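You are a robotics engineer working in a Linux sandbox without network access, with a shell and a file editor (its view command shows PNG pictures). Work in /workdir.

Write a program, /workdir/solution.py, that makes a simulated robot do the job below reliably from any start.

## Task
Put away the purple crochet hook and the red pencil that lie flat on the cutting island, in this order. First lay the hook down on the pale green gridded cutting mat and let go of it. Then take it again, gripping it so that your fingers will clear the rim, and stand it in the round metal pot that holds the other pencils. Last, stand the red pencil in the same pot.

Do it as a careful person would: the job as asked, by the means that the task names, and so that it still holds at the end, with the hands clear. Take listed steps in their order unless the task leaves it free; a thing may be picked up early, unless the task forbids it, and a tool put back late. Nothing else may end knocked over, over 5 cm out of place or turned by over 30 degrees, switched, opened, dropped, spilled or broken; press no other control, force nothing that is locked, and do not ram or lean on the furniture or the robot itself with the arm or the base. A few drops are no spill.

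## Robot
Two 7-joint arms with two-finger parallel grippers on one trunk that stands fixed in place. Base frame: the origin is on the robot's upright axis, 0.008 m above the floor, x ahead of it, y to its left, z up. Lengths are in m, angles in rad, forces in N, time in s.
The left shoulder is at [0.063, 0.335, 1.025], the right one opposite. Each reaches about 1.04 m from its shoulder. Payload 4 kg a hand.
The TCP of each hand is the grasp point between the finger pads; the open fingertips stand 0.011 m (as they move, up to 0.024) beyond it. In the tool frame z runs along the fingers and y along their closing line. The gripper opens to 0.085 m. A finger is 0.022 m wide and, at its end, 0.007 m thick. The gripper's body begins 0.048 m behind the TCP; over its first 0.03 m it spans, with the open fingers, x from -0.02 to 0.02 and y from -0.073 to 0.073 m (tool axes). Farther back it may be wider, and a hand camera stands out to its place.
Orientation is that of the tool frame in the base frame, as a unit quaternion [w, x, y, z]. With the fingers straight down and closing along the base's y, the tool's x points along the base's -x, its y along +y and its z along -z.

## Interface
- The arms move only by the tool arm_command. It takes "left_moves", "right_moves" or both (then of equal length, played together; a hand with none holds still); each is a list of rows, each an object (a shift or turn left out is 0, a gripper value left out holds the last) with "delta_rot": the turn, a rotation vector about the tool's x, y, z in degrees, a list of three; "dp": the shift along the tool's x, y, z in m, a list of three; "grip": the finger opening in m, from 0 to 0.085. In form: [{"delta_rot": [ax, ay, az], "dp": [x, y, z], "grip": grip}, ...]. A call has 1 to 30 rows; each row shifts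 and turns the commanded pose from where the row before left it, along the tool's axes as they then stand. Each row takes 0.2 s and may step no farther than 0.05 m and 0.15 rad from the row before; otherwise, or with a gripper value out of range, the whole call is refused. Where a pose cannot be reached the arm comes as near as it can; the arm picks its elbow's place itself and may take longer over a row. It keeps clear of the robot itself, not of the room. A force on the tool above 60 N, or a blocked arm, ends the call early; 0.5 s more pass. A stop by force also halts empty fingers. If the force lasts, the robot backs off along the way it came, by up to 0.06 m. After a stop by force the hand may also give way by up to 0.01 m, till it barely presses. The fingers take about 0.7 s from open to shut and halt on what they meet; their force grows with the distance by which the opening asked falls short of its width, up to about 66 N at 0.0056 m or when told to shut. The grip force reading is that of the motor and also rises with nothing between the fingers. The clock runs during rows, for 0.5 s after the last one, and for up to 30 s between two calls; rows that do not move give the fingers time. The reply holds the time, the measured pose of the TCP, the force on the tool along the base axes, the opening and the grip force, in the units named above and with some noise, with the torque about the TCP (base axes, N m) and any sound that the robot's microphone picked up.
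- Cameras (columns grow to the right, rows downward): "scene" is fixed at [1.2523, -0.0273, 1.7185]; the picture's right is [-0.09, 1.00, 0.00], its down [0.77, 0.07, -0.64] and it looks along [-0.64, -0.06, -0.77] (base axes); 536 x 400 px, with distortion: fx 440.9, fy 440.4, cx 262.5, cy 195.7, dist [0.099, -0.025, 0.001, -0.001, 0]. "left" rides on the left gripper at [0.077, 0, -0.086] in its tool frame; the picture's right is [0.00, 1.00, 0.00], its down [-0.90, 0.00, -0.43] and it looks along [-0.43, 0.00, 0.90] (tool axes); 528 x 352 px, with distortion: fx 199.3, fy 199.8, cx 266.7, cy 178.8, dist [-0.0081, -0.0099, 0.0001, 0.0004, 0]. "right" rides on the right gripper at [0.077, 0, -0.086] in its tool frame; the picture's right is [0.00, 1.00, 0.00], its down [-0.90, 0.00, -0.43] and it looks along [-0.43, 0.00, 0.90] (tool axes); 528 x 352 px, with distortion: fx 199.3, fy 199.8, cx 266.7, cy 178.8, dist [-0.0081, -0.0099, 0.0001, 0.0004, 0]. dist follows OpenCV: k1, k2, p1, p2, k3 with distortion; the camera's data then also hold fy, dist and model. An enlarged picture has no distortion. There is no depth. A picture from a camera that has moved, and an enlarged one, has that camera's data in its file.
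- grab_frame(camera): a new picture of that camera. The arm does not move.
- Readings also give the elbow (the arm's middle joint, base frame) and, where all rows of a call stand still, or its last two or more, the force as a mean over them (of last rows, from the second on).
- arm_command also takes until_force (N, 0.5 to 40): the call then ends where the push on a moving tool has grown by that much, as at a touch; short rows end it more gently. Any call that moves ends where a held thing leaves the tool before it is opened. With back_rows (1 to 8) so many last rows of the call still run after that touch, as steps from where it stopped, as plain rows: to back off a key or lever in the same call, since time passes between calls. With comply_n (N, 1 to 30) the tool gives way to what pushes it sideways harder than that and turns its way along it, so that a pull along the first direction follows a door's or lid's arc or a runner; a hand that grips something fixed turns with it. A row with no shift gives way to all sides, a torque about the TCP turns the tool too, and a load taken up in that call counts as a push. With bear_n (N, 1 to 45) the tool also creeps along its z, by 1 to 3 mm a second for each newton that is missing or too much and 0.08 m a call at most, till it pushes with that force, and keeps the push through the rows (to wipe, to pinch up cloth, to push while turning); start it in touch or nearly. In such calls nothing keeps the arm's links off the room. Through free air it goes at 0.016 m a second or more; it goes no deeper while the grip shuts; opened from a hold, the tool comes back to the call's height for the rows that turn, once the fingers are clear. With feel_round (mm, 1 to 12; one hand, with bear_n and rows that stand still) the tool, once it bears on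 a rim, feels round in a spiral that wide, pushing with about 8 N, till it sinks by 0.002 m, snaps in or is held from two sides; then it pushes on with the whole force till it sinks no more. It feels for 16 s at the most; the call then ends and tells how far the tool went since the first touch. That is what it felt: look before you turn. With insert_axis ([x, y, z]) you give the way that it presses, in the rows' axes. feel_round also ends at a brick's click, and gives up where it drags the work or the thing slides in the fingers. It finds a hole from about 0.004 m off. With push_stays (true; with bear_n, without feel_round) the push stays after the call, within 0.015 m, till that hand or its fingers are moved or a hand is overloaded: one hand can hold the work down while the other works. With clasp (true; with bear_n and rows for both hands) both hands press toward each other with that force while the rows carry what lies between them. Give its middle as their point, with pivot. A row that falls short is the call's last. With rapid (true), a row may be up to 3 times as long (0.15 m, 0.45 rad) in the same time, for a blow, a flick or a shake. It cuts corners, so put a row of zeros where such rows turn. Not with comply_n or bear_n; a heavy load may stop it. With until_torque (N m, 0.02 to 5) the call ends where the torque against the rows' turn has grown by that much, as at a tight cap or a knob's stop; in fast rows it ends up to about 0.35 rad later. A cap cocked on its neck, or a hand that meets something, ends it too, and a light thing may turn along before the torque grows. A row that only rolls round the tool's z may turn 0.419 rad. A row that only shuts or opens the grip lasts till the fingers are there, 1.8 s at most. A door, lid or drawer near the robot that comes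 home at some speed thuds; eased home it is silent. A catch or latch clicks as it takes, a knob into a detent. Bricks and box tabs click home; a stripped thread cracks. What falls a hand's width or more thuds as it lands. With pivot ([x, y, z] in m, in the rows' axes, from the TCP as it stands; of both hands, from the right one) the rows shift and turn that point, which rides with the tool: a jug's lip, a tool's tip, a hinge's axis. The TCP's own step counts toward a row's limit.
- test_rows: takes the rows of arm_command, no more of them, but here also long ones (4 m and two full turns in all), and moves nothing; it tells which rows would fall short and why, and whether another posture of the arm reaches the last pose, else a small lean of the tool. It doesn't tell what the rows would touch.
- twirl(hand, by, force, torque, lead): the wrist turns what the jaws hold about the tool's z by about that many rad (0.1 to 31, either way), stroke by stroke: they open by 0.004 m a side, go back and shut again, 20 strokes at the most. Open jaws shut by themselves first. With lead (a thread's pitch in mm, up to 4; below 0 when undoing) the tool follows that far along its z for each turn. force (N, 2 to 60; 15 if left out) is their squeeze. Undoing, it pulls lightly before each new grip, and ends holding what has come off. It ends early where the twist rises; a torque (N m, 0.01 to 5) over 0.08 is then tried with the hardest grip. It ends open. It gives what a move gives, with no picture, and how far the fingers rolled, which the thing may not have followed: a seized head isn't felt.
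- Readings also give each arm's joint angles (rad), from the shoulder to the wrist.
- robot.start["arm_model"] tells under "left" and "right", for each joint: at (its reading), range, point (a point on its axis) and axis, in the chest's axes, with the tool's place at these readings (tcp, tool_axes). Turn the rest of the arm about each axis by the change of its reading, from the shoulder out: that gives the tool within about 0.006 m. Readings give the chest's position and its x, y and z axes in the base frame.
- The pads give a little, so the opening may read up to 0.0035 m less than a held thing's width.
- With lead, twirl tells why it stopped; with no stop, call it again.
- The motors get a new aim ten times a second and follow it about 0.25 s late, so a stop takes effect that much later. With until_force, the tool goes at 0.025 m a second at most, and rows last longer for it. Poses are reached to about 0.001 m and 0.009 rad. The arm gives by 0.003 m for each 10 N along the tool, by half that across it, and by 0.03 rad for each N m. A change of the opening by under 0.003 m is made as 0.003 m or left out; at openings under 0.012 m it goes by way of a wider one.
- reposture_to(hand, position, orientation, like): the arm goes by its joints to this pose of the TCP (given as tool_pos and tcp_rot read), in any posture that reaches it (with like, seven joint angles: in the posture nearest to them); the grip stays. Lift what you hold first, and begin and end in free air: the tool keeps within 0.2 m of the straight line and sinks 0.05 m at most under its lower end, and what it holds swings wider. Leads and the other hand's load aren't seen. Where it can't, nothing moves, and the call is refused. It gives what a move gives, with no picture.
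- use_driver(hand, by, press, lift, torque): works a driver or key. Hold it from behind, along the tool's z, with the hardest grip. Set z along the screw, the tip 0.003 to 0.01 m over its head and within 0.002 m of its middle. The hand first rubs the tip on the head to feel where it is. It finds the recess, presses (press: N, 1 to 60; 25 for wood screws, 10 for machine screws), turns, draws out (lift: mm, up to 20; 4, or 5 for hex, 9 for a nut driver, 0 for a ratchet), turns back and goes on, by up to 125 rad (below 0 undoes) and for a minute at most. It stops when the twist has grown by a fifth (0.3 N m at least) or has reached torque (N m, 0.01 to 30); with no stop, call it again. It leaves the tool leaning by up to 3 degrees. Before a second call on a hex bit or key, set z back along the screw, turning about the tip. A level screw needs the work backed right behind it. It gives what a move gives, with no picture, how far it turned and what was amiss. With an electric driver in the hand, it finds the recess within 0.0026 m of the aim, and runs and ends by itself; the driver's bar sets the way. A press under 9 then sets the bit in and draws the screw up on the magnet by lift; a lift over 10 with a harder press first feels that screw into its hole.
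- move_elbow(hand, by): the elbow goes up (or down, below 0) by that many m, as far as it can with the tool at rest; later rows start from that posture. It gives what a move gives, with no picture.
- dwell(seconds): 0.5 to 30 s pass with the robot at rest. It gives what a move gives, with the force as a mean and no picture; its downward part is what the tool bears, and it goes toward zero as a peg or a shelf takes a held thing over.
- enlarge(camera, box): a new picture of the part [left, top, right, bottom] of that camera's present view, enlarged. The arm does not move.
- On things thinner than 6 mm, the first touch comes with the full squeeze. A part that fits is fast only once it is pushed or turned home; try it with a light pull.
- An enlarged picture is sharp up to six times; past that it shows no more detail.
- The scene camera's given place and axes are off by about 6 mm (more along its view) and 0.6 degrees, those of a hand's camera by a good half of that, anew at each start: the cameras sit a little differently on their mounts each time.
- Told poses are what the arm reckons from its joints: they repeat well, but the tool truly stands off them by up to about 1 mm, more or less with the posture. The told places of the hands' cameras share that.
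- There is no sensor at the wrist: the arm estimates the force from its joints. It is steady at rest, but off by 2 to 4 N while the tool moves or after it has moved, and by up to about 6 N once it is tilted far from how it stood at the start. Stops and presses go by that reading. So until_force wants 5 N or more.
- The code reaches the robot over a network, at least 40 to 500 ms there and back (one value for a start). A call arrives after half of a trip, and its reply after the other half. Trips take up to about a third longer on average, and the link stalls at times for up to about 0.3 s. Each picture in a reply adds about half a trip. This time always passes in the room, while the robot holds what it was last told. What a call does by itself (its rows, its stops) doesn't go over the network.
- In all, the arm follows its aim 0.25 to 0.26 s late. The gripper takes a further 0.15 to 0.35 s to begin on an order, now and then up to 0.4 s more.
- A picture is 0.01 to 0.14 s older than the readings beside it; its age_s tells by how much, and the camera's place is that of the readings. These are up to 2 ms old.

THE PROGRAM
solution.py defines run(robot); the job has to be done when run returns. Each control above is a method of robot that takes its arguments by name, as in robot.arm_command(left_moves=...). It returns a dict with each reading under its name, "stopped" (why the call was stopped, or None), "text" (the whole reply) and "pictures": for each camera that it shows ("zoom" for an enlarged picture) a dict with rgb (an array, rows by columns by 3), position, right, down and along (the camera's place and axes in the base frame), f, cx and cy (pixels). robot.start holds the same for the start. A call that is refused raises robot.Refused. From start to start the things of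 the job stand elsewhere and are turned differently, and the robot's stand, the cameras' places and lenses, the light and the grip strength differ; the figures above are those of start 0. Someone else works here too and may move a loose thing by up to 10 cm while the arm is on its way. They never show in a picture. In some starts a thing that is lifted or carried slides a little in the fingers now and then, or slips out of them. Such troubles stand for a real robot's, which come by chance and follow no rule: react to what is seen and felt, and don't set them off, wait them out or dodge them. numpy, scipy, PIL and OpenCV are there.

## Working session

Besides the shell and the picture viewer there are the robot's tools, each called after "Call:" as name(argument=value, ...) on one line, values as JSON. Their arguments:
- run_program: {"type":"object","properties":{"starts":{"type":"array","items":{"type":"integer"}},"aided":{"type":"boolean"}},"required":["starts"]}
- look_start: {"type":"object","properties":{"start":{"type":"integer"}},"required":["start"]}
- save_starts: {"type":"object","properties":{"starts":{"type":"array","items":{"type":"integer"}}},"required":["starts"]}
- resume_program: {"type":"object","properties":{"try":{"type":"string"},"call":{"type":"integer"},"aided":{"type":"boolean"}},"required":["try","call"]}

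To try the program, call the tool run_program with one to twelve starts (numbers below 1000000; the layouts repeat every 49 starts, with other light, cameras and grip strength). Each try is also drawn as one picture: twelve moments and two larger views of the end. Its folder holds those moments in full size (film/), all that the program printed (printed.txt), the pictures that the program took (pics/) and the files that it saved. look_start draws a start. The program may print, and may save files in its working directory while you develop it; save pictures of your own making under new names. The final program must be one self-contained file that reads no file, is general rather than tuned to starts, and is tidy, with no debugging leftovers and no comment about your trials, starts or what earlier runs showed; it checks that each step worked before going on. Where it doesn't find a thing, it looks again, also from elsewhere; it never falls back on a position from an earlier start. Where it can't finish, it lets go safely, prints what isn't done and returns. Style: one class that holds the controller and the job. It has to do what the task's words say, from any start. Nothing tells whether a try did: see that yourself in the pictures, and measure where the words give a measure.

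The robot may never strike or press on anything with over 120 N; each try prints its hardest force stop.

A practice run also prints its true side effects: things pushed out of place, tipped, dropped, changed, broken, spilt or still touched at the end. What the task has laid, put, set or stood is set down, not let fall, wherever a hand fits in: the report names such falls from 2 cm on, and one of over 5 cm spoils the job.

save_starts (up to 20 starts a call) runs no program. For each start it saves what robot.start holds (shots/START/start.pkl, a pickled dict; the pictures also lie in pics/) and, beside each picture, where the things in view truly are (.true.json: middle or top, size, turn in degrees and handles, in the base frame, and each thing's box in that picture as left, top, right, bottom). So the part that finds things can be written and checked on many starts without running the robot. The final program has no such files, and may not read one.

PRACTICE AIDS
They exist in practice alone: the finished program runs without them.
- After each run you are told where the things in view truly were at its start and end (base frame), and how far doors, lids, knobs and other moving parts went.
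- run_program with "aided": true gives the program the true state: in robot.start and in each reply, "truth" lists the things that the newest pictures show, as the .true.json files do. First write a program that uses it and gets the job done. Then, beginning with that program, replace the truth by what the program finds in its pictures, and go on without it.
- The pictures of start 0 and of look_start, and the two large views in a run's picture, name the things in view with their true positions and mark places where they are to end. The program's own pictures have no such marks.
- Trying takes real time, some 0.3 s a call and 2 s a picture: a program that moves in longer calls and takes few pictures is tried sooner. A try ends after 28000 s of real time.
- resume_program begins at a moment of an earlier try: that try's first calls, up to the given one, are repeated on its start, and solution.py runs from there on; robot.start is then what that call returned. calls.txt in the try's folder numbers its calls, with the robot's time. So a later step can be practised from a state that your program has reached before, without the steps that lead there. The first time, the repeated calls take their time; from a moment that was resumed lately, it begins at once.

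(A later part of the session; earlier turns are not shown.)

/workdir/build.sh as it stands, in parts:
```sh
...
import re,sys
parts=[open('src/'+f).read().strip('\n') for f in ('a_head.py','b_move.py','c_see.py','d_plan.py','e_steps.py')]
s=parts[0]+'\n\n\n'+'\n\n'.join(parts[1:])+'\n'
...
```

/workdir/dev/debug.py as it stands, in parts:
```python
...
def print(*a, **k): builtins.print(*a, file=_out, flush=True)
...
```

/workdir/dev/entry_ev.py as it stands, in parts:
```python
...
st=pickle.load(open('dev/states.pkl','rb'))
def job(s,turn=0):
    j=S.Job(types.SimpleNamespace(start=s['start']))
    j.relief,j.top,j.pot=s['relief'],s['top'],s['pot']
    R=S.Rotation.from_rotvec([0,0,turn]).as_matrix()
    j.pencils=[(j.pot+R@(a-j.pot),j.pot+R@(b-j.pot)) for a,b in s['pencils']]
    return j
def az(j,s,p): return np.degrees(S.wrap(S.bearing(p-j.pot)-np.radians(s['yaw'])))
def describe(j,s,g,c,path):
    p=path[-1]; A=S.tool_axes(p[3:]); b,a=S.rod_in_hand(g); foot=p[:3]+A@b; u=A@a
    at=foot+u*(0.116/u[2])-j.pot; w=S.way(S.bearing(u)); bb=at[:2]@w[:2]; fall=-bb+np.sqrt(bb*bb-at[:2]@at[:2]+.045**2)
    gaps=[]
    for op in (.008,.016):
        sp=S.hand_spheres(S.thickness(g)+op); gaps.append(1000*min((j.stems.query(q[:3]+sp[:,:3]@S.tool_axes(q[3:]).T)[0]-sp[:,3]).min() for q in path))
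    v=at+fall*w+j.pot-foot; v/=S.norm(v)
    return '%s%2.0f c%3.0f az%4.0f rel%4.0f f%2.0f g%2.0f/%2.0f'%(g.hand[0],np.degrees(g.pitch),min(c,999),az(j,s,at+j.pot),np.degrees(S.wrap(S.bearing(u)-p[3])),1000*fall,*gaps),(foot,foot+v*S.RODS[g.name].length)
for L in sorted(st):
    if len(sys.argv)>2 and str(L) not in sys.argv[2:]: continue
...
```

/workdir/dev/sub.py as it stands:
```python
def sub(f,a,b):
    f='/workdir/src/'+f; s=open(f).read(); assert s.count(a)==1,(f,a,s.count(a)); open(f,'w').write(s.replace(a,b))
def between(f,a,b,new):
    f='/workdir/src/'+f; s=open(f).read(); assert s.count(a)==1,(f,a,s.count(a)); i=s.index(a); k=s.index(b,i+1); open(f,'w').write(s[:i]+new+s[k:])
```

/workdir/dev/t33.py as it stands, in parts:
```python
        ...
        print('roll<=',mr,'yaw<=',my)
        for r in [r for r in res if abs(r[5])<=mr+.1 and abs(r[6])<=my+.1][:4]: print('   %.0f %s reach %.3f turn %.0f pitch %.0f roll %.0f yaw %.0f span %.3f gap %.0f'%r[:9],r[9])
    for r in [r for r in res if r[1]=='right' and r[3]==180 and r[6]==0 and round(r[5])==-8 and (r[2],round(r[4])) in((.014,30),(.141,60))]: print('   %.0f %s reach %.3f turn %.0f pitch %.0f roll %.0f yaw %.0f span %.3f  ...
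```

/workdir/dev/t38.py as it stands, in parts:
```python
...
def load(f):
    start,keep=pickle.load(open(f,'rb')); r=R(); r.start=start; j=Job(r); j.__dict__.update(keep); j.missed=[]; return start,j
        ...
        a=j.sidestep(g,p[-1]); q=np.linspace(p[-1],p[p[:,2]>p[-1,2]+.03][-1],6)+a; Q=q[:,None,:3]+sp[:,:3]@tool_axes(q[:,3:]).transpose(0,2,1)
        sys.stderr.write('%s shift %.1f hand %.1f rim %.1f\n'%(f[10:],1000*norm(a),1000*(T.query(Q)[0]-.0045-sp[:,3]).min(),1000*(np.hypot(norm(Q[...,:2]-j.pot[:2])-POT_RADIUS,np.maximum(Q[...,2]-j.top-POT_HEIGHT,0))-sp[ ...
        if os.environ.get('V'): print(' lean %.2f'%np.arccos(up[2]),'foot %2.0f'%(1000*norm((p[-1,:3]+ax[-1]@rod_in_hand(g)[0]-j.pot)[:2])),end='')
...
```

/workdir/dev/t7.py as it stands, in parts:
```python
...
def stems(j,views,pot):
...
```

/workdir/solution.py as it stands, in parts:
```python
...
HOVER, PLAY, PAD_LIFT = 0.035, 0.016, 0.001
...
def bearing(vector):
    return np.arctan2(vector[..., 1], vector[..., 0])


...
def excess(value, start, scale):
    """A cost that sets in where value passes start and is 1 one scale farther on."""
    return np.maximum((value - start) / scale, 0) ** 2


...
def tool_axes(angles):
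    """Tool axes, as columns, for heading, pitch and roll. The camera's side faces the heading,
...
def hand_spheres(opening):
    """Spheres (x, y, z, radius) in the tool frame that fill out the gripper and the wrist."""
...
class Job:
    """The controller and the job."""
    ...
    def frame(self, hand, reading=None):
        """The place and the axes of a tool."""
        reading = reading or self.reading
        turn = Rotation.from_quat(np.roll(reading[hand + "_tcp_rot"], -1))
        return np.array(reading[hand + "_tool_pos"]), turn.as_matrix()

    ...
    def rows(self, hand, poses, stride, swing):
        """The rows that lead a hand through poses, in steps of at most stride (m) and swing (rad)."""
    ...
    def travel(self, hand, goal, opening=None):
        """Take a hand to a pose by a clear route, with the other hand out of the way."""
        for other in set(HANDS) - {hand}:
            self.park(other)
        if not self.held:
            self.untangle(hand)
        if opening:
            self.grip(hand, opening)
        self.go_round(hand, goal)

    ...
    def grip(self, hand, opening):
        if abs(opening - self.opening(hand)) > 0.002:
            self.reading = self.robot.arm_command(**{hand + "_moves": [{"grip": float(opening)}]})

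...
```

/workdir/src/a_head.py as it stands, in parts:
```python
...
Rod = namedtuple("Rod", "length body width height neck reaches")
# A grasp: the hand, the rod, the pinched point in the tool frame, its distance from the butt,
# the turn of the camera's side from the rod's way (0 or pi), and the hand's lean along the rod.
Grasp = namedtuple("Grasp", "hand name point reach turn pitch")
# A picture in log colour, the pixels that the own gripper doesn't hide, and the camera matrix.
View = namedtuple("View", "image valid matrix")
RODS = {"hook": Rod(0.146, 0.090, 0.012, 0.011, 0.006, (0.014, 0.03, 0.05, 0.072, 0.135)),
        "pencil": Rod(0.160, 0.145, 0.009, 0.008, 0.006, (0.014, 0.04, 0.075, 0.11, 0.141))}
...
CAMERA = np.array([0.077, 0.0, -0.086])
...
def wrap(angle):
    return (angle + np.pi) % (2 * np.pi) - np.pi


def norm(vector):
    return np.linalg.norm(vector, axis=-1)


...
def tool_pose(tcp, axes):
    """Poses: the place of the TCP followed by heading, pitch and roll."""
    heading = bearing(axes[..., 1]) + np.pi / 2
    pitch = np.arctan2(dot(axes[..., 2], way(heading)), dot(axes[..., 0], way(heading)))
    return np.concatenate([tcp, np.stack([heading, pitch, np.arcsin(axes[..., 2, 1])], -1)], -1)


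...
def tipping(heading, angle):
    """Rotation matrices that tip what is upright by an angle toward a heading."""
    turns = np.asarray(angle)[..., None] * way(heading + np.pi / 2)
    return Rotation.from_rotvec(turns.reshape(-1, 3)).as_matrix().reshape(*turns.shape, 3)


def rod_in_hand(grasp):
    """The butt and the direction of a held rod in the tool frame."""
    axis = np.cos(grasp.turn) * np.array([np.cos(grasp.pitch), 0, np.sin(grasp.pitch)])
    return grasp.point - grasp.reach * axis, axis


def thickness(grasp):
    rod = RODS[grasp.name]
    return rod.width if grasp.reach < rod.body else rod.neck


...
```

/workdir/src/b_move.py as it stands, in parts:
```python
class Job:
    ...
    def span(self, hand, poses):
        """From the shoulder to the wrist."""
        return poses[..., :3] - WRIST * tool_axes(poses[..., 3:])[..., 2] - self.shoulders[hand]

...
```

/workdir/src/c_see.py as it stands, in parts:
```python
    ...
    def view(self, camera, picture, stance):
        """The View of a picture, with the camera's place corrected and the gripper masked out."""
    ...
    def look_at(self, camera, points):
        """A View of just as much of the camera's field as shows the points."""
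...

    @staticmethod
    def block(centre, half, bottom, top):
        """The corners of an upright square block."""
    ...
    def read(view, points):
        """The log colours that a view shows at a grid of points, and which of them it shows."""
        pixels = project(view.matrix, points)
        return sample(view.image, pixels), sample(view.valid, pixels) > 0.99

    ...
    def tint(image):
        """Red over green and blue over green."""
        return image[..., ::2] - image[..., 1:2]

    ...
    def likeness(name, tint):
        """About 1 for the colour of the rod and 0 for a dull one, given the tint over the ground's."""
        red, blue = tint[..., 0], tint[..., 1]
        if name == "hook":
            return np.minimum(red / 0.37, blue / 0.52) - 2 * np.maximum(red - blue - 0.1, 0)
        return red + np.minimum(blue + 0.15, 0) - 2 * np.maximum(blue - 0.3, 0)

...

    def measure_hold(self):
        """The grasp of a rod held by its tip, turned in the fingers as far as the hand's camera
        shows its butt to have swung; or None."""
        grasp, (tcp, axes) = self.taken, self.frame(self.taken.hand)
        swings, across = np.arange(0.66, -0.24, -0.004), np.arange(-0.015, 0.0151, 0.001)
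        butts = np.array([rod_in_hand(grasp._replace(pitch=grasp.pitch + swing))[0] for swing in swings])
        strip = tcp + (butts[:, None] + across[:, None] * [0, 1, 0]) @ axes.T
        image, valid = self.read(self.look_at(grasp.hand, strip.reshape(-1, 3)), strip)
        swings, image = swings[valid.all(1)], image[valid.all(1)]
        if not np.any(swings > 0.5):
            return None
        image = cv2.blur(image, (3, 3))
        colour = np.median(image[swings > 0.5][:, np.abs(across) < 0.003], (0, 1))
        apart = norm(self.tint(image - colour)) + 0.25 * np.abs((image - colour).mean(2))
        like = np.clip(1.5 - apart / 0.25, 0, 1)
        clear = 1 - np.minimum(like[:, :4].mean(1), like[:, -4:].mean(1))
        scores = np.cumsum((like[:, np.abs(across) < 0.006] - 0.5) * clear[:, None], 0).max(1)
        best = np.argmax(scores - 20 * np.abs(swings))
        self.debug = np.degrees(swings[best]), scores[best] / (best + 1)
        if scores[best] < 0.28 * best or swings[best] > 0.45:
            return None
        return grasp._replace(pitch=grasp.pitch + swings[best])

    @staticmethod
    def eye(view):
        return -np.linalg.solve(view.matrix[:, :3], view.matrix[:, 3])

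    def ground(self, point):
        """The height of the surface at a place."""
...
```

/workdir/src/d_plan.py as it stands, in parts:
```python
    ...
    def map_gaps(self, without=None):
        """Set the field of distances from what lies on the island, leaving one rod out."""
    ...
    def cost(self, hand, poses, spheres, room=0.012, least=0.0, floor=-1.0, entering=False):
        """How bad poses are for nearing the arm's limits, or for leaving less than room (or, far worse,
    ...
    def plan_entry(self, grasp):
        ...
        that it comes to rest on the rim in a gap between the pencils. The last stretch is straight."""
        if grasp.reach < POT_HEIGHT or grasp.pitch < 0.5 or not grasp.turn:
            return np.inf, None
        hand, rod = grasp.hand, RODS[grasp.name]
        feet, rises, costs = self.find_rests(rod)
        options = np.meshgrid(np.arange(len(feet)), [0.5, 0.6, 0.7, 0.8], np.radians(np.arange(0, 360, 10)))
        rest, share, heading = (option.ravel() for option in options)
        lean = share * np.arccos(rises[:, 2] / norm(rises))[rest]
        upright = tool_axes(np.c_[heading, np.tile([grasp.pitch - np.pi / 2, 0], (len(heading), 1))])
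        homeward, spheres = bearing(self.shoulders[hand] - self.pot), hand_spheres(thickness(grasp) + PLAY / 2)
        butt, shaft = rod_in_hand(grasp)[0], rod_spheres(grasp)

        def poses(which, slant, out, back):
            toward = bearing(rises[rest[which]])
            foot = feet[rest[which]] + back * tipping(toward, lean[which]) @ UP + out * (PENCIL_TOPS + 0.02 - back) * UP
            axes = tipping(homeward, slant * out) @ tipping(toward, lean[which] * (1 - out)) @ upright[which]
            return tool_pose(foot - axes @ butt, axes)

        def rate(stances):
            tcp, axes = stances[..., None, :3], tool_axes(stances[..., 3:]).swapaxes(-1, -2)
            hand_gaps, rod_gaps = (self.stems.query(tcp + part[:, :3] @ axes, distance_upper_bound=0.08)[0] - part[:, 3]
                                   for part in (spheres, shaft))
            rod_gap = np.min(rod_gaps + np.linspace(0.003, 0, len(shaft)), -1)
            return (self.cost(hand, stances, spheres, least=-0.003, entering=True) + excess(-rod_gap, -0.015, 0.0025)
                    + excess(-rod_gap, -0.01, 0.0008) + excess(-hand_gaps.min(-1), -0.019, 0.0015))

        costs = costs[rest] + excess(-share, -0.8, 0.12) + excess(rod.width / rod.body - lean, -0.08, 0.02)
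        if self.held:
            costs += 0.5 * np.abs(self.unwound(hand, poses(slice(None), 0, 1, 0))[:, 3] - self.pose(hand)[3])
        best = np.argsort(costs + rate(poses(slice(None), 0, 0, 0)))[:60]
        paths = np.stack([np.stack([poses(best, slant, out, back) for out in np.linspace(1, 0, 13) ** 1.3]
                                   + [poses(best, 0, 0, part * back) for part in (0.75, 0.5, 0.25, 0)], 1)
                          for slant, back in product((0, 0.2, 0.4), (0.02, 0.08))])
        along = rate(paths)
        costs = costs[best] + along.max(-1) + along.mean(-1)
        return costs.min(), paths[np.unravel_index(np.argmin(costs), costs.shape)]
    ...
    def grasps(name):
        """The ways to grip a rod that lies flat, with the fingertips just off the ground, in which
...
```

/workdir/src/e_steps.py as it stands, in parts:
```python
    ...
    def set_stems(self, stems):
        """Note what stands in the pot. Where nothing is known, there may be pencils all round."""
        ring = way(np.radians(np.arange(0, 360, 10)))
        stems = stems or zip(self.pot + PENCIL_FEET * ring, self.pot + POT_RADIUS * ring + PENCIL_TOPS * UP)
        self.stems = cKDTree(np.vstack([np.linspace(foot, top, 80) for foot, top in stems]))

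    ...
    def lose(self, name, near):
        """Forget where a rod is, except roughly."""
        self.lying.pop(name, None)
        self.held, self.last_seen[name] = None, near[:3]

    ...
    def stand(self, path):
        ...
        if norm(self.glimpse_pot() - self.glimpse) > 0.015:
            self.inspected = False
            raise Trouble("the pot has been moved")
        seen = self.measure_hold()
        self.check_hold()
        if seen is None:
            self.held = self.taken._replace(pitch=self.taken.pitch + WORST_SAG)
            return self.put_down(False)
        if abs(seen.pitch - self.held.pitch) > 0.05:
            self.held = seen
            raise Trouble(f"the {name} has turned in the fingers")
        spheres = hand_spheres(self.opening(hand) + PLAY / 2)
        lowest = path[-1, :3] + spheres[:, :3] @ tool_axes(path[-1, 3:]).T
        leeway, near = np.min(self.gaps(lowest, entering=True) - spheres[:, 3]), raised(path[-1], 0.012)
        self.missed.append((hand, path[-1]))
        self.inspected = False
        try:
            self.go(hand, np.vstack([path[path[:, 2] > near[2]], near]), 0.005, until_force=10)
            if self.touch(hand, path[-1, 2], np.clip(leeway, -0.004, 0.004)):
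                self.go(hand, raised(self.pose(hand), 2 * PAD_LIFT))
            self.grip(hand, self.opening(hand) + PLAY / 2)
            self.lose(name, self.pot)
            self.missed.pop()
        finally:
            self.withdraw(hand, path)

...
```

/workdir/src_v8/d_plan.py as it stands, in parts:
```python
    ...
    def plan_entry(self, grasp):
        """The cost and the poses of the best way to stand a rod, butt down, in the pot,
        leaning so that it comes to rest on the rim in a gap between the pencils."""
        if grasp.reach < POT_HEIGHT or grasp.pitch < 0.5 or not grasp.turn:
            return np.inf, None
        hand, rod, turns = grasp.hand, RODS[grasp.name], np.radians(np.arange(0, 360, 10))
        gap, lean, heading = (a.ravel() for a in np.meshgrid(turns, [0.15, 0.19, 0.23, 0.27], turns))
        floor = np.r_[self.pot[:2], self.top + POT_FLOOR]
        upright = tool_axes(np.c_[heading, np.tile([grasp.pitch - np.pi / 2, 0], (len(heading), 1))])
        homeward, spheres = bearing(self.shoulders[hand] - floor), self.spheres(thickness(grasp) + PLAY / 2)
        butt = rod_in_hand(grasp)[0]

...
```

```bash
cd /workdir && python3 - <<'EOF'
import sys; sys.path.insert(0,'dev')
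from sub import *
sub('a_head.py','''# A grasp: the hand, the rod, the pinched point in the tool frame, its distance from the butt,
# the turn of the camera's side from the rod's way (0 or pi), and the hand's lean along the rod.
Grasp = namedtuple("Grasp", "hand name point reach turn pitch")''','''# A grasp: the hand, the rod, the pinched point in the tool frame, its distance from the butt,
# the turn of the camera's side from the rod's way (0 or pi), the hand's lean along the rod, and
# the small angle by which the rod veers toward one finger.
Grasp = namedtuple("Grasp", "hand name point reach turn pitch veer", defaults=[0.0])''')
sub('a_head.py','np.array([np.cos(grasp.pitch), 0, np.sin(grasp.pitch)])','np.array([np.cos(grasp.pitch), grasp.veer, np.sin(grasp.pitch)])')
between('c_see.py','    def measure_hold(self):','    @staticmethod\n    def eye(','''    def measure_hold(self):
        """The grasp of a rod held by its tip, turned in the fingers as far as the hand's camera
        shows its butt to have swung and veered; or None."""
        grasp, (tcp, axes) = self.taken, self.frame(self.taken.hand)
        swings, veers = np.arange(0.66, -0.24, -0.004), np.linspace(-0.21, 0.21, 61)
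        butts = np.array([rod_in_hand(grasp._replace(pitch=grasp.pitch + swing))[0] for swing in swings])
        fan = np.cross(butts - CAMERA, grasp.point - CAMERA)
        fan *= grasp.reach / fan[np.argmin(np.abs(swings)), 1]
        strip = tcp + (butts[:, None] + veers[:, None] * fan[:, None]) @ axes.T
        image, valid = self.read(self.look_at(grasp.hand, strip.reshape(-1, 3)), strip)
        swings, fan, image = (part[valid[:, np.abs(veers) < 0.15].all(1)] for part in (swings, fan, image))
        if not np.any(swings > 0.5):
            return None
        image = cv2.blur(image, (3, 3))
        colour = np.median(image[swings > 0.5][:, np.abs(veers) < 0.04], (0, 1))
        apart = norm(self.tint(image - colour)) + 0.25 * np.abs((image - colour).mean(2))
        like = np.clip(1.5 - apart / 0.25, 0, 1)
        clear = 1 - np.minimum(like[:, :6].mean(1), like[:, -6:].mean(1))
        scores = np.cumsum((like - 0.5) * clear[:, None], 0) * (np.abs(veers) < 0.1)
        best = np.argmax(scores.max(1) - 20 * np.abs(swings))
        self.debug = np.degrees(swings[best]), scores[best].max() / (best + 1)
        self.debug_like = like, image, best, valid
        if scores[best].max() <= 0.28 * best or swings[best] > 0.45:
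            return None
        veer = veers[scores[best] > 0.5 * scores[best].max()].mean() * fan[best, 1] / grasp.reach
        return grasp._replace(pitch=grasp.pitch + swings[best], veer=veer)

''')
EOF
./build.sh; cat > dev/hold_ev.py <<'EOF'
import pickle,numpy as np,sys,types,cv2,re
sys.path.insert(0,'/workdir')
src=open('solution.py').read().split('# ---- DEV ONLY')[0]
S=types.ModuleType('S'); exec(src,S.__dict__)
import final_v2 as O
H=pickle.load(open('dev/holds.pkl','rb')); rows=[]; ims=[]
def run(M,h):
    j=M.Job.__new__(M.Job); j.mount=h['mount']; j.taken=g=M.Grasp(*h['g'][:6]); j.frame=lambda hand:h['frame']
    j.look_at=lambda cam,pts:j.view(cam,h['pic'],(*h['frame'],h['op']))
    return j,g,j.measure_hold()
for h in H:
    j,g,r=run(S,h); _,_,o=run(O,h); tcp,ax=h['frame']
    b,d=S.rod_in_hand(g); exp=tcp+ax@(b+d*S.RODS[g.name].length/2)
    c=[np.array(t['centre']) for t in h['truth'] if (t['name']=='pencil')==(g.name=='pencil')]+([h['t'][0]] if h['t'] else [])
    c=min(c,key=lambda c:np.linalg.norm(c-exp)); c=(c-tcp)@ax-g.point
    if abs(np.linalg.norm(c)-.06)>.02 or h['op']<.003: print(h['d'],h['i'],'no truth',h['op'],r is not None,o is not None); continue
    sw=np.degrees(np.arctan2(c[2],c[0])-g.pitch); ve=np.degrees(c[1]/np.linalg.norm(c))
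    row=(sw,ve,*(np.degrees([r.pitch-g.pitch,r.veer]) if r else (np.nan,np.nan)),np.degrees(o.pitch-g.pitch) if o else np.nan,g.name=='hook'); rows.append(row)
    if not abs(row[2]-sw)<2.6 or not abs(row[4]-sw)<2.6 or abs(ve)>2 or abs(row[3]-ve)>2.2:
        print(h['d'],h['i'],g.name,'p%.0f'%np.degrees(g.pitch),'true %.1f %.1f new %.1f %.1f old %.1f'%row[:5],np.round(j.debug,2))
        im=np.clip(np.exp(j.debug_like[1])-8,0,255).astype(np.uint8); im[j.debug_like[2],::2]=(0,255,0); ims.append(cv2.copyMakeBorder(im,225-len(im),0,0,3,0))
R=np.array(rows)
for k in(0,1):
    q=R[R[:,5]==k]; print('hook' if k else 'pencil',len(q),'swing err new %.2f+-%.2f old %.2f+-%.2f | veer true %.2f+-%.2f est %.2f+-%.2f err %.2f+-%.2f'%(*[f(x) for x in(q[:,2]-q[:,0],q[:,4]-q[:,0],q[:,1],q[:,3],q[:,3]-q[:,1]) for f in(np.nanmean,np.nanstd)],))
cv2.imwrite('view/holds.png',cv2.resize(np.hstack(ims[:24])[...,::-1],None,fx=1,fy=2))
EOF
python3 dev/hold_ev.py
```

```text
1475 solution.py
036_start169 144 hook p60 true 40.2 0.3 new nan nan old nan [-8.71  0.07]
036_start267 96 hook p60 true 2.2 1.4 new -0.2 1.0 old -0.5 [-0.23  0.49]
042_start169 206 pencil p60 true 0.9 2.1 new 0.7 1.6 old 0.7 [0.69 0.5 ]
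042_start218 205 pencil p40 true 0.3 -2.8 new nan nan old nan [28.65  0.29]
043_start151 73 hook p60 true -0.0 2.1 new -0.9 0.6 old -0.9 [-0.92  0.5 ]
043_start158 123 pencil p40 true -0.1 -1.0 new 3.0 -0.2 old 0.7 [2.98 0.4 ]
045_start157 131 pencil p60 true 0.7 -2.3 new -0.7 -0.6 old -0.7 [-0.69  0.5 ]
045_start163 196 pencil p60 true -0.6 -2.4 new 0.7 -1.6 old 4.1 [0.69 0.46]
045_start163 201 pencil p60 true -0.2 -3.5 new 0.7 -2.0 old 0.7 [0.69 0.49]
045_start163 206 pencil p60 true 0.1 -2.8 new 0.9 -1.8 old 0.9 [0.92 0.48]
053_start217 131 pencil p60 true -0.2 -2.5 new 1.1 -0.2 old 0.7 [1.15 0.49]
055_start217 133 pencil p60 true -0.6 -3.4 new 0.2 -1.4 old 6.9 [0.23 0.48]
055_start217 138 pencil p60 true -0.6 -3.5 new 0.2 -1.2 old 7.3 [0.23 0.49]
055_start77 135 pencil p60 true -0.2 -4.1 new nan nan old nan [-0. -0.]
pencil 89 swing err new 0.21+-0.87 old 0.41+-1.48 | veer true -0.35+-1.17 est -0.08+-0.64 err 0.20+-0.82
hook 90 swing err new -0.73+-0.64 old -0.73+-0.64 | veer true 0.82+-0.55 est 0.48+-0.43 err -0.34+-0.60
```

View /workdir/view/holds.png

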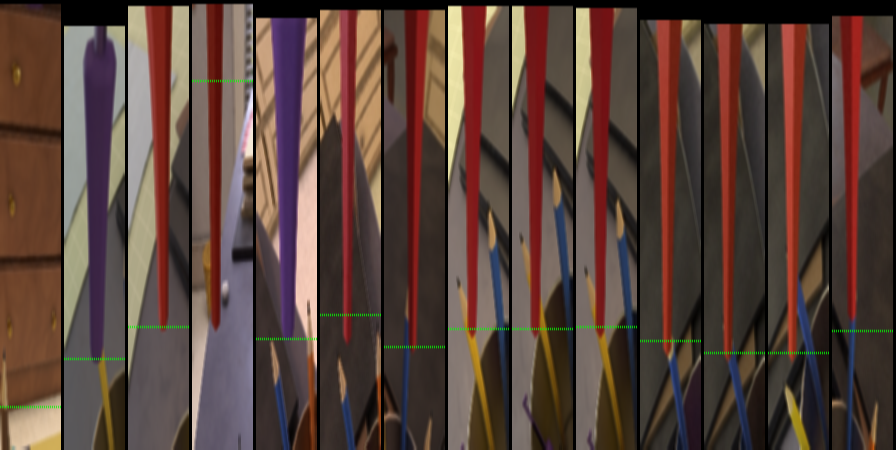

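```bash
cd /workdir && python3 - <<'EOF'
import sys; sys.path.insert(0,'dev')
from sub import *
sub('c_see.py','''        colour = np.median(image[swings > 0.5][:, np.abs(veers) < 0.04], (0, 1))
        apart = norm(self.tint(image - colour)) + 0.25 * np.abs((image - colour).mean(2))
        like = np.clip(1.5 - apart / 0.25, 0, 1)
''','''        colours = np.median(image[swings > 0.5][:, np.abs(veers) < 0.1], 0)
        vivid = self.likeness(grasp.name, self.tint(colours))
        apart = image[:, :, None] - colours[np.argsort(vivid)[-7:]]
        like = np.clip(1.5 - np.min(4 * norm(self.tint(apart)) + np.abs(apart.mean(3)), 2), 0, 1)
''')
EOF
./build.sh; python3 dev/hold_ev.py
```

```text
1476 solution.py
033_start115 127 pencil p60 true -0.8 -0.9 new 9.2 0.9 old 0.5 [9.17 0.42]
036_start169 144 hook p60 true 40.2 0.3 new nan nan old nan [-8.71  0.06]
036_start267 96 hook p60 true 2.2 1.4 new -0.0 1.0 old -0.5 [-0.    0.49]
042_start169 206 pencil p60 true 0.9 2.1 new 0.7 2.0 old 0.7 [0.69 0.5 ]
042_start218 205 pencil p40 true 0.3 -2.8 new 0.7 -2.8 old nan [0.69 0.5 ]
043_start148 130 pencil p60 true -0.5 -0.3 new 8.5 1.5 old -0.9 [8.48 0.43]
043_start151 73 hook p60 true -0.0 2.1 new -0.7 0.6 old -0.9 [-0.69  0.5 ]
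045_start157 131 pencil p60 true 0.7 -2.3 new -0.7 -0.4 old -0.7 [-0.69  0.5 ]
045_start163 196 pencil p60 true -0.6 -2.4 new 0.7 -1.6 old 4.1 [0.69 0.46]
045_start163 201 pencil p60 true -0.2 -3.5 new 0.7 -2.0 old 0.7 [0.69 0.49]
045_start163 206 pencil p60 true 0.1 -2.8 new 0.9 -1.8 old 0.9 [0.92 0.48]
053_start217 131 pencil p60 true -0.2 -2.5 new 0.7 -2.4 old 0.7 [0.69 0.45]
055_start217 133 pencil p60 true -0.6 -3.4 new 0.2 -3.8 old 6.9 [0.23 0.39]
055_start217 138 pencil p60 true -0.6 -3.5 new -0.0 -3.2 old 7.3 [-0.   0.5]
055_start77 135 pencil p60 true -0.2 -4.1 new 1.6 -4.2 old nan [1.6 0.5]
pencil 89 swing err new 0.36+-1.60 old 0.41+-1.48 | veer true -0.35+-1.17 est 0.01+-1.13 err 0.36+-0.75
hook 90 swing err new -0.73+-0.64 old -0.73+-0.64 | veer true 0.82+-0.55 est 0.49+-0.43 err -0.33+-0.60
```

```bash
cd /workdir && cp view/holds.png view/holds_b.png && for th in 0.4 0.55 0.7; do python3 - $th <<'EOF'
import sys,re
f='/workdir/src/c_see.py'; s=open(f).read()
s=re.sub(r'apart = image\[:, :, None\] - colours\[.*\]','apart = image[:, :, None] - colours[vivid >= min(%s * vivid.max(), vivid.max())]'%sys.argv[1],s); open(f,'w').write(s)
EOF
./build.sh; echo == $th; python3 dev/hold_ev.py | grep -v "163\|157\|151\|267\|169"; done
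```

```text
1476 solution.py
== 0.4
042_start218 205 pencil p40 true 0.3 -2.8 new 0.2 -2.6 old nan [0.23 0.5 ]
053_start217 131 pencil p60 true -0.2 -2.5 new -0.5 -1.2 old 0.7 [-0.46  0.5 ]
055_start217 133 pencil p60 true -0.6 -3.4 new -0.7 -2.6 old 6.9 [-0.69  0.5 ]
055_start217 138 pencil p60 true -0.6 -3.5 new -0.7 -2.4 old 7.3 [-0.69  0.5 ]
055_start77 135 pencil p60 true -0.2 -4.1 new 1.6 -3.8 old nan [1.6 0.5]
pencil 89 swing err new -0.26+-0.81 old 0.41+-1.48 | veer true -0.35+-1.17 est -0.16+-0.95 err 0.19+-0.62
hook 90 swing err new -0.92+-0.65 old -0.73+-0.64 | veer true 0.82+-0.55 est 0.48+-0.43 err -0.34+-0.60
1476 solution.py
== 0.55
042_start218 205 pencil p40 true 0.3 -2.8 new 0.5 -2.8 old nan [0.46 0.5 ]
053_start217 131 pencil p60 true -0.2 -2.5 new -0.5 -1.2 old 0.7 [-0.46  0.5 ]
055_start217 133 pencil p60 true -0.6 -3.4 new -0.7 -2.6 old 6.9 [-0.69  0.5 ]
055_start217 138 pencil p60 true -0.6 -3.5 new -0.7 -2.4 old 7.3 [-0.69  0.5 ]
055_start77 135 pencil p60 true -0.2 -4.1 new 1.6 -4.0 old nan [1.6 0.5]
pencil 89 swing err new -0.17+-0.82 old 0.41+-1.48 | veer true -0.35+-1.17 est -0.17+-0.96 err 0.19+-0.63
hook 90 swing err new -0.86+-0.64 old -0.73+-0.64 | veer true 0.82+-0.55 est 0.48+-0.43 err -0.34+-0.60
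1476 solution.py
== 0.7
042_start218 205 pencil p40 true 0.3 -2.8 new 0.5 -2.6 old nan [0.46 0.5 ]
053_start217 131 pencil p60 true -0.2 -2.5 new -0.5 -1.2 old 0.7 [-0.46  0.5 ]
055_start217 133 pencil p60 true -0.6 -3.4 new -0.5 -2.6 old 6.9 [-0.46  0.5 ]
055_start217 138 pencil p60 true -0.6 -3.5 new -0.5 -2.6 old 7.3 [-0.46  0.5 ]
055_start77 135 pencil p60 true -0.2 -4.1 new 1.6 -4.0 old nan [1.6 0.5]
pencil 89 swing err new -0.07+-0.81 old 0.41+-1.48 | veer true -0.35+-1.17 est -0.16+-0.98 err 0.19+-0.62
hook 90 swing err new -0.82+-0.64 old -0.73+-0.64 | veer true 0.82+-0.55 est 0.50+-0.43 err -0.33+-0.61
```

View /workdir/view/holds_b.png

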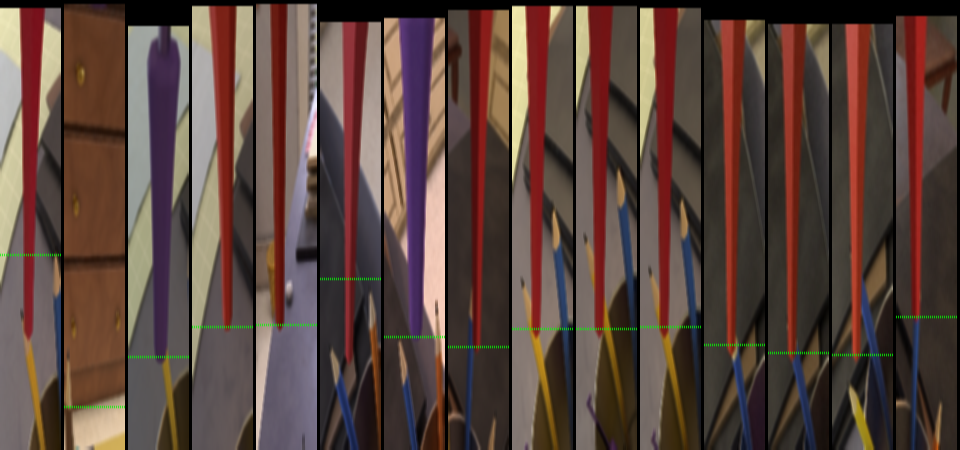

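```bash
cd /workdir && python3 - <<'EOF'
import sys; sys.path.insert(0,'dev')
from sub import *
sub('c_see.py','''        apart = image[:, :, None] - colours[vivid >= min(0.7 * vivid.max(), vivid.max())]
''','''        self.debug_vivid = vivid.max()
        apart = image[:, :, None] - colours[vivid >= min(0.6 * vivid.max(), vivid.max())]
''')
EOF
./build.sh; cat > /tmp/v.py <<'EOF'
exec(open('/workdir/dev/hold_ev.py').read().split('for h in H:')[0])
import time
for n in('hook','pencil'):
    t=time.time(); v=sorted(run(S,h)[0].debug_vivid for h in H if h['g'][1]==n); print(n,np.round(v[:6],2),np.round(v[-3:],2),(time.time()-t)/len(v))
EOF
python3 /tmp/v.py; grep -n "def plan_entry" -A42 src/d_plan.py | head -5
```

```text
1477 solution.py
hook [-2.37  0.88  0.96  0.98  1.    1.  ] [1.52 1.59 1.63] 0.020238163736131458
pencil [0.79 0.83 0.84 0.87 0.89 0.93] [1.58 1.6  1.6 ] 0.013632495751541652
116:    def plan_entry(self, grasp):
117-        """The cost and the poses of the best way to stand a rod, butt down, in the pot, leaning so
118-        that it comes to rest on the rim in a gap between the pencils. The last stretch is straight."""
119-        if grasp.reach < POT_HEIGHT or grasp.pitch < 0.5 or not grasp.turn:
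120-            return np.inf, None
```

```bash
cd /workdir && python3 - <<'EOF'
import sys; sys.path.insert(0,'dev')
from sub import *
sub('c_see.py','''        self.debug_vivid = vivid.max()
        apart = image[:, :, None] - colours[vivid >= min(0.6 * vivid.max(), vivid.max())]
''','''        self.debug = vivid.max()
        if vivid.max() < 0.35:
            return None
        apart = image[:, :, None] - colours[vivid > 0.6 * vivid.max()]
''')
sub('d_plan.py','''    def plan_entry(self, grasp):
''','''    def stem_gaps(self, poses, spheres):
        """How far spheres that ride with a hand stay from the axes of what stands in the pot."""
        centres = poses[..., None, :3] + spheres[:, :3] @ tool_axes(poses[..., 3:]).swapaxes(-1, -2)
        return self.stems.query(centres, distance_upper_bound=0.08)[0] - spheres[:, 3]

    def plan_entry(self, grasp):
''')
sub('d_plan.py','''leaning so
        that it comes to rest on the rim in a gap between the pencils. The last stretch is straight."""''','''leaning so that
        it tips only a little way, and not onto a finger, to rest on the rim in a gap between the pencils."""''')
sub('d_plan.py','np.tile([grasp.pitch - np.pi / 2, 0], (len(heading), 1))','np.tile([grasp.pitch - np.pi / 2, -grasp.veer], (len(heading), 1))')
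sub('d_plan.py','''            tcp, axes = stances[..., None, :3], tool_axes(stances[..., 3:]).swapaxes(-1, -2)
            hand_gaps, rod_gaps = (self.stems.query(tcp + part[:, :3] @ axes, distance_upper_bound=0.08)[0] - part[:, 3]
                                   for part in (spheres, shaft))
            rod_gap = np.min(rod_gaps + np.linspace(0.003, 0, len(shaft)), -1)
''','''            hand_gap = np.min(self.stem_gaps(stances, spheres), -1)
            rod_gap = np.min(self.stem_gaps(stances, shaft) + np.linspace(0.003, 0, len(shaft)), -1)
''')
sub('d_plan.py','excess(-hand_gaps.min(-1), -0.019, 0.0015)','excess(-hand_gap, -0.019, 0.0015)')
sub('d_plan.py','''        costs = costs[rest] + excess(-share, -0.8, 0.12) + excess(rod.width / rod.body - lean, -0.08, 0.02)
''','''        costs = costs[rest] + 75 * (0.8 - share) + excess(rod.width / rod.body - lean, -0.08, 0.02)
        costs += excess((1 - share) * np.abs(np.sin(bearing(rises[rest]) - heading)), 0.1, 0.05)
''')
sub('e_steps.py','if abs(seen.pitch - self.held.pitch) > 0.05:','if abs(seen.pitch - self.held.pitch) > 0.05 or abs(seen.veer - self.held.veer) > 0.028:')
sub('e_steps.py','''        spheres = hand_spheres(self.opening(hand) + PLAY / 2)
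''','''        room = self.stem_gaps(path, hand_spheres(self.opening(hand) + PLAY / 2)).min() - 0.011
        opening = self.opening(hand) + PLAY / 2 + np.clip(2 * room, 0, PLAY / 2)
        spheres = hand_spheres(opening)
''')
sub('e_steps.py','''            self.grip(hand, self.opening(hand) + PLAY / 2)
            self.lose(name, self.pot)''','''            self.grip(hand, opening)
            self.lose(name, self.pot)''')
EOF
./build.sh final; cp solution.py /tmp/cand.py; cp solution.py cand.py; ./build.sh; python3 dev/entry_ev.py cand 1 2 5 7 8 14 17 22 27; rm cand.py
```

```text
1378 solution.py
1485 solution.py
 1 y -95 || r60 c 28 az  65 rel  27 f 7 g17/14 | l60 c 36 az -55 rel  -9 f 8 g17/14 || l60 c 17 az -55 rel  -9 f 8 g18/15 | r60 c 21 az -55 rel -28 f 8 g16/12
 2 y 176 || l60 c 26 az  64 rel  27 f 7 g15/14 | r60 c 38 az  55 rel -13 f 8 g16/12 || l60 c 23 az -56 rel -17 f 7 g15/11 | r30 c 79 az -67 rel -55 f 7 g10/ 7
 5 y -95 || l60 c 23 az -65 rel -27 f 7 g19/18 | r60 c 24 az  65 rel  27 f 7 g18/15 || r60 c 10 az  66 rel  25 f 7 g19/17 | l40 c 59 az  68 rel 166 f17 g11/10
 7 y  -6 || l60 c 34 az  47 rel -35 f 8 g15/12 | r60 c 35 az -55 rel   3 f 8 g17/14 || r60 c 17 az -55 rel   5 f 7 g18/15 | l40 c 55 az -57 rel-165 f15 g11/ 8
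 8 y -85 || r60 c 34 az -65 rel -38 f 8 g15/14 | l60 c 34 az -56 rel   3 f 8 g18/15 || r60 c 34 az  64 rel  43 f 7 g13/12 | l50 c 60 az  70 rel-173 f19 g12/ 9
14 y   9 || l60 c 75 az -43 rel-165 f20 g11/ 9 | r30 c157 az-179 rel  -0 f 7 g 5/ 1 || l40 c 60 az  52 rel -44 f 7 g11/ 7 | r50 c124 az-179 rel   0 f 7 g 4/ 1
17 y -95 || l60 c 23 az -65 rel -27 f 7 g18/17 | r60 c 26 az  65 rel  28 f 8 g16/13 || r60 c 10 az  66 rel  25 f 7 g18/15 | l60 c 53 az  84 rel 134 f10 g12/13
22 y -48 || r60 c 23 az -62 rel -19 f 7 g17/14 | l40 c149 az -53 rel 114 f 7 g 7/ 9 || r60 c 78 az -29 rel 166 f19 g14/12 | l50 c132 az-168 rel -22 f19 g 7/11
27 y -86 || l60 c 33 az -55 rel  -7 f 8 g19/16 | r60 c 34 az  66 rel  27 f 7 g15/13 || r50 c 15 az  67 rel  35 f 7 g18/14 | l60 c 49 az  76 rel 120 f 7 g10/12
```

```bash
cd /workdir && cp /tmp/cand.py cand.py && cat > /tmp/e2.py <<'EOF'
import sys; sys.argv=['x','cand']
exec(open('/workdir/dev/entry_ev.py').read().split('for L in sorted')[0])
for L in (14,22,3):
    s=st[L]; j=job(s); own=np.array([-152,-102,-8,10,102,151])
    j.pencils=[(a,b) for a,b in j.pencils if np.abs(S.wrap(np.radians(az(j,s,b)-own))).min()<0.22]
    print(L,'pot',j.pot,s['yaw'],sorted(round(az(j,s,b)) for a,b in j.pencils))
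    j.map_gaps(); stems=list(j.pencils)
    for name in S.RODS:
        j.set_stems(stems)
        plans=sorted([(*j.plan_entry(g),g) for g in j.grasps(name)],key=lambda x:x[0])
        for p in plans[:5]: print('   ',describe(j,s,p[2],*p[:2])[0])
        c,path,g=plans[0]; t,stem=describe(j,s,g,c,path); stems.append(stem)
        if L==3 and name=='pencil': c,path,g=[p for p in plans if p[2].hand=='left'][0]
        p=path[-1]; A=S.tool_axes(p[3:]); b,a=S.rod_in_hand(g); foot=p[:3]+A@b; u=A@a
        for extra in (0,2,4,6):
            B=S.tipping(S.bearing(u),np.radians(extra))@A; q=S.tool_pose(foot-B@b,B)[None]; sp=S.hand_spheres(S.thickness(g)+.008)
            gaps=j.stem_gaps(q,sp)[0]; cen=q[0,:3]+sp[:,:3]@B.T
            print('      +%d'%extra,'cost %.0f'%j.cost(g.hand,q,sp,least=-.003,entering=True)[0],'span %.3f'%S.norm(j.span(g.hand,q))[0],'stem %.1f'%(1000*gaps.min()),sp[gaps.argmin()].round(3),'rim %.1f'%(1000*(j.gaps(cen,True)-sp[:,3]).min()+7))
EOF
python3 /tmp/e2.py; rm cand.py
```

```text
14 pot [0.707      0.213      0.93686952] 9.0 [-156, -152, -150, -150, -149, -149, -104, -103, -103, -102, -101, -98, -5, -5, -5, -3, -3, -2, 2, 5, 7, 7, 8, 101, 101, 102, 103, 105, 105, 152, 152, 152, 152, 155, 156]
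    l60 c 75 az -43 rel-165 f20 g11/ 9
    l50 c 76 az -43 rel-156 f20 g11/ 7
    l30 c108 az  42 rel -52 f 8 g15/11
    l40 c114 az  42 rel -53 f12 g11/10
    r30 c157 az-179 rel  -0 f 7 g 5/ 1
      +0 cost 3 span 0.683 stem 11.3 [-0.006  0.033 -0.028  0.008] rim 23.8
      +2 cost 3 span 0.697 stem 5.1 [-0.006  0.033 -0.028  0.008] rim 19.9
      +4 cost 5 span 0.711 stem -1.0 [-0.006  0.033 -0.028  0.008] rim 16.1
      +6 cost 9 span 0.724 stem -6.5 [-0.006  0.033 -0.028  0.008] rim 12.6
    l40 c 60 az  52 rel -44 f 7 g11/ 7
    l30 c 67 az  43 rel -57 f 8 g16/12
    l50 c 78 az  52 rel -55 f 7 g 9/ 6
    l60 c 95 az  22 rel 169 f19 g10/ 9
    r50 c124 az-179 rel   0 f 7 g 4/ 1
      +0 cost 19 span 0.713 stem 12.3 [ 0.005 -0.016  0.01   0.008] rim 3.1
      +2 cost 15 span 0.718 stem 16.5 [ 0.005 -0.016  0.01   0.008] rim 5.2
      +4 cost 21 span 0.723 stem 20.8 [ 0.005 -0.016  0.01   0.008] rim 3.4
      +6 cost 23 span 0.728 stem 25.1 [-0.005 -0.016  0.01   0.008] rim 3.4
22 pot [ 0.703      -0.214       0.92424942] -48.0 [-154, -154, -153, -153, -152, -152, -102, -102, -101, -100, -100, -100, -13, -13, -3, -3, -3, -2, -2, 4, 4, 7, 7, 7, 8, 99, 99, 100, 101, 101, 101, 148, 149, 149, 149, 150, 150]
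    r60 c 23 az -62 rel -19 f 7 g17/14
    r50 c 46 az -62 rel -19 f 7 g17/14
    r40 c 52 az -53 rel  13 f11 g15/12
    r30 c 58 az -62 rel   1 f 7 g14/11
    l40 c149 az -53 rel 114 f 7 g 7/ 9
      +0 cost 17 span 0.684 stem 16.9 [-0.007  0.01   0.02   0.004] rim 3.1
      +2 cost 18 span 0.680 stem 19.5 [-0.007  0.01   0.02   0.004] rim 2.8
      +4 cost 14 span 0.675 stem 22.5 [-0.007  0.01   0.02   0.004] rim 4.2
      +6 cost 9 span 0.671 stem 25.9 [-0.007  0.01   0.02   0.004] rim 7.2
    r60 c 78 az -29 rel 166 f19 g14/12
    r50 c 97 az  17 rel-179 f19 g 9/ 7
    r40 c103 az  83 rel-162 f17 g 9/ 9
    r30 c119 az  69 rel 177 f13 g 8/ 6
    l50 c132 az-168 rel -22 f19 g 7/11
      +0 cost 2 span 0.719 stem 13.8 [ 0.006 -0.034 -0.028  0.008] rim 27.5
      +2 cost 2 span 0.717 stem 9.6 [-0.007  0.012  0.02   0.004] rim 24.0
      +4 cost 2 span 0.716 stem 5.0 [-0.007  0.012  0.02   0.004] rim 20.8
      +6 cost 2 span 0.715 stem 1.0 [-0.007  0.012  0.02   0.004] rim 18.1
3 pot [ 0.435      -0.036       0.92635696] -86.0 [-155, -154, -154, -151, -151, -150, -107, -107, -107, -100, -100, -100, -2, -1, -1, -1, -1, 1, 8, 8, 9, 10, 102, 102, 102, 102, 104, 104, 148, 149, 149, 150, 150, 150]
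    r60 c 27 az -64 rel -38 f 8 g18/15
    l60 c 33 az -55 rel   3 f 8 g19/16
    l50 c 42 az -55 rel   3 f11 g17/14
    l40 c 45 az -55 rel   3 f11 g17/14
    r50 c 54 az  66 rel  37 f 7 g12/ 9
      +0 cost 20 span 0.368 stem 17.7 [-0.006 -0.033 -0.028  0.008] rim 2.6
      +2 cost 18 span 0.354 stem 21.2 [-0.007  0.01   0.02   0.004] rim 3.3
      +4 cost 25 span 0.339 stem 24.6 [-0.007  0.01   0.02   0.004] rim 2.1
      +6 cost 22 span 0.325 stem 28.2 [-0.007  0.01   0.02   0.004] rim 3.3
    r60 c 14 az  67 rel  35 f 7 g16/13
    r50 c 18 az  67 rel  35 f 7 g14/11
    r40 c 29 az  67 rel  35 f 7 g16/12
    r30 c 50 az  76 rel  59 f 7 g13/11
    l50 c 59 az  76 rel 180 f17 g11/ 8
      +0 cost 1 span 0.519 stem 11.0 [-0.006  0.034 -0.028  0.008] rim 27.6
      +2 cost 1 span 0.531 stem 7.7 [-0.007  0.012  0.02   0.004] rim 24.3
      +4 cost 1 span 0.542 stem 1.6 [ 0.     0.045 -0.046  0.013] rim 21.3
      +6 cost 1 span 0.553 stem -3.8 [ 0.     0.045 -0.046  0.013] rim 18.6
```

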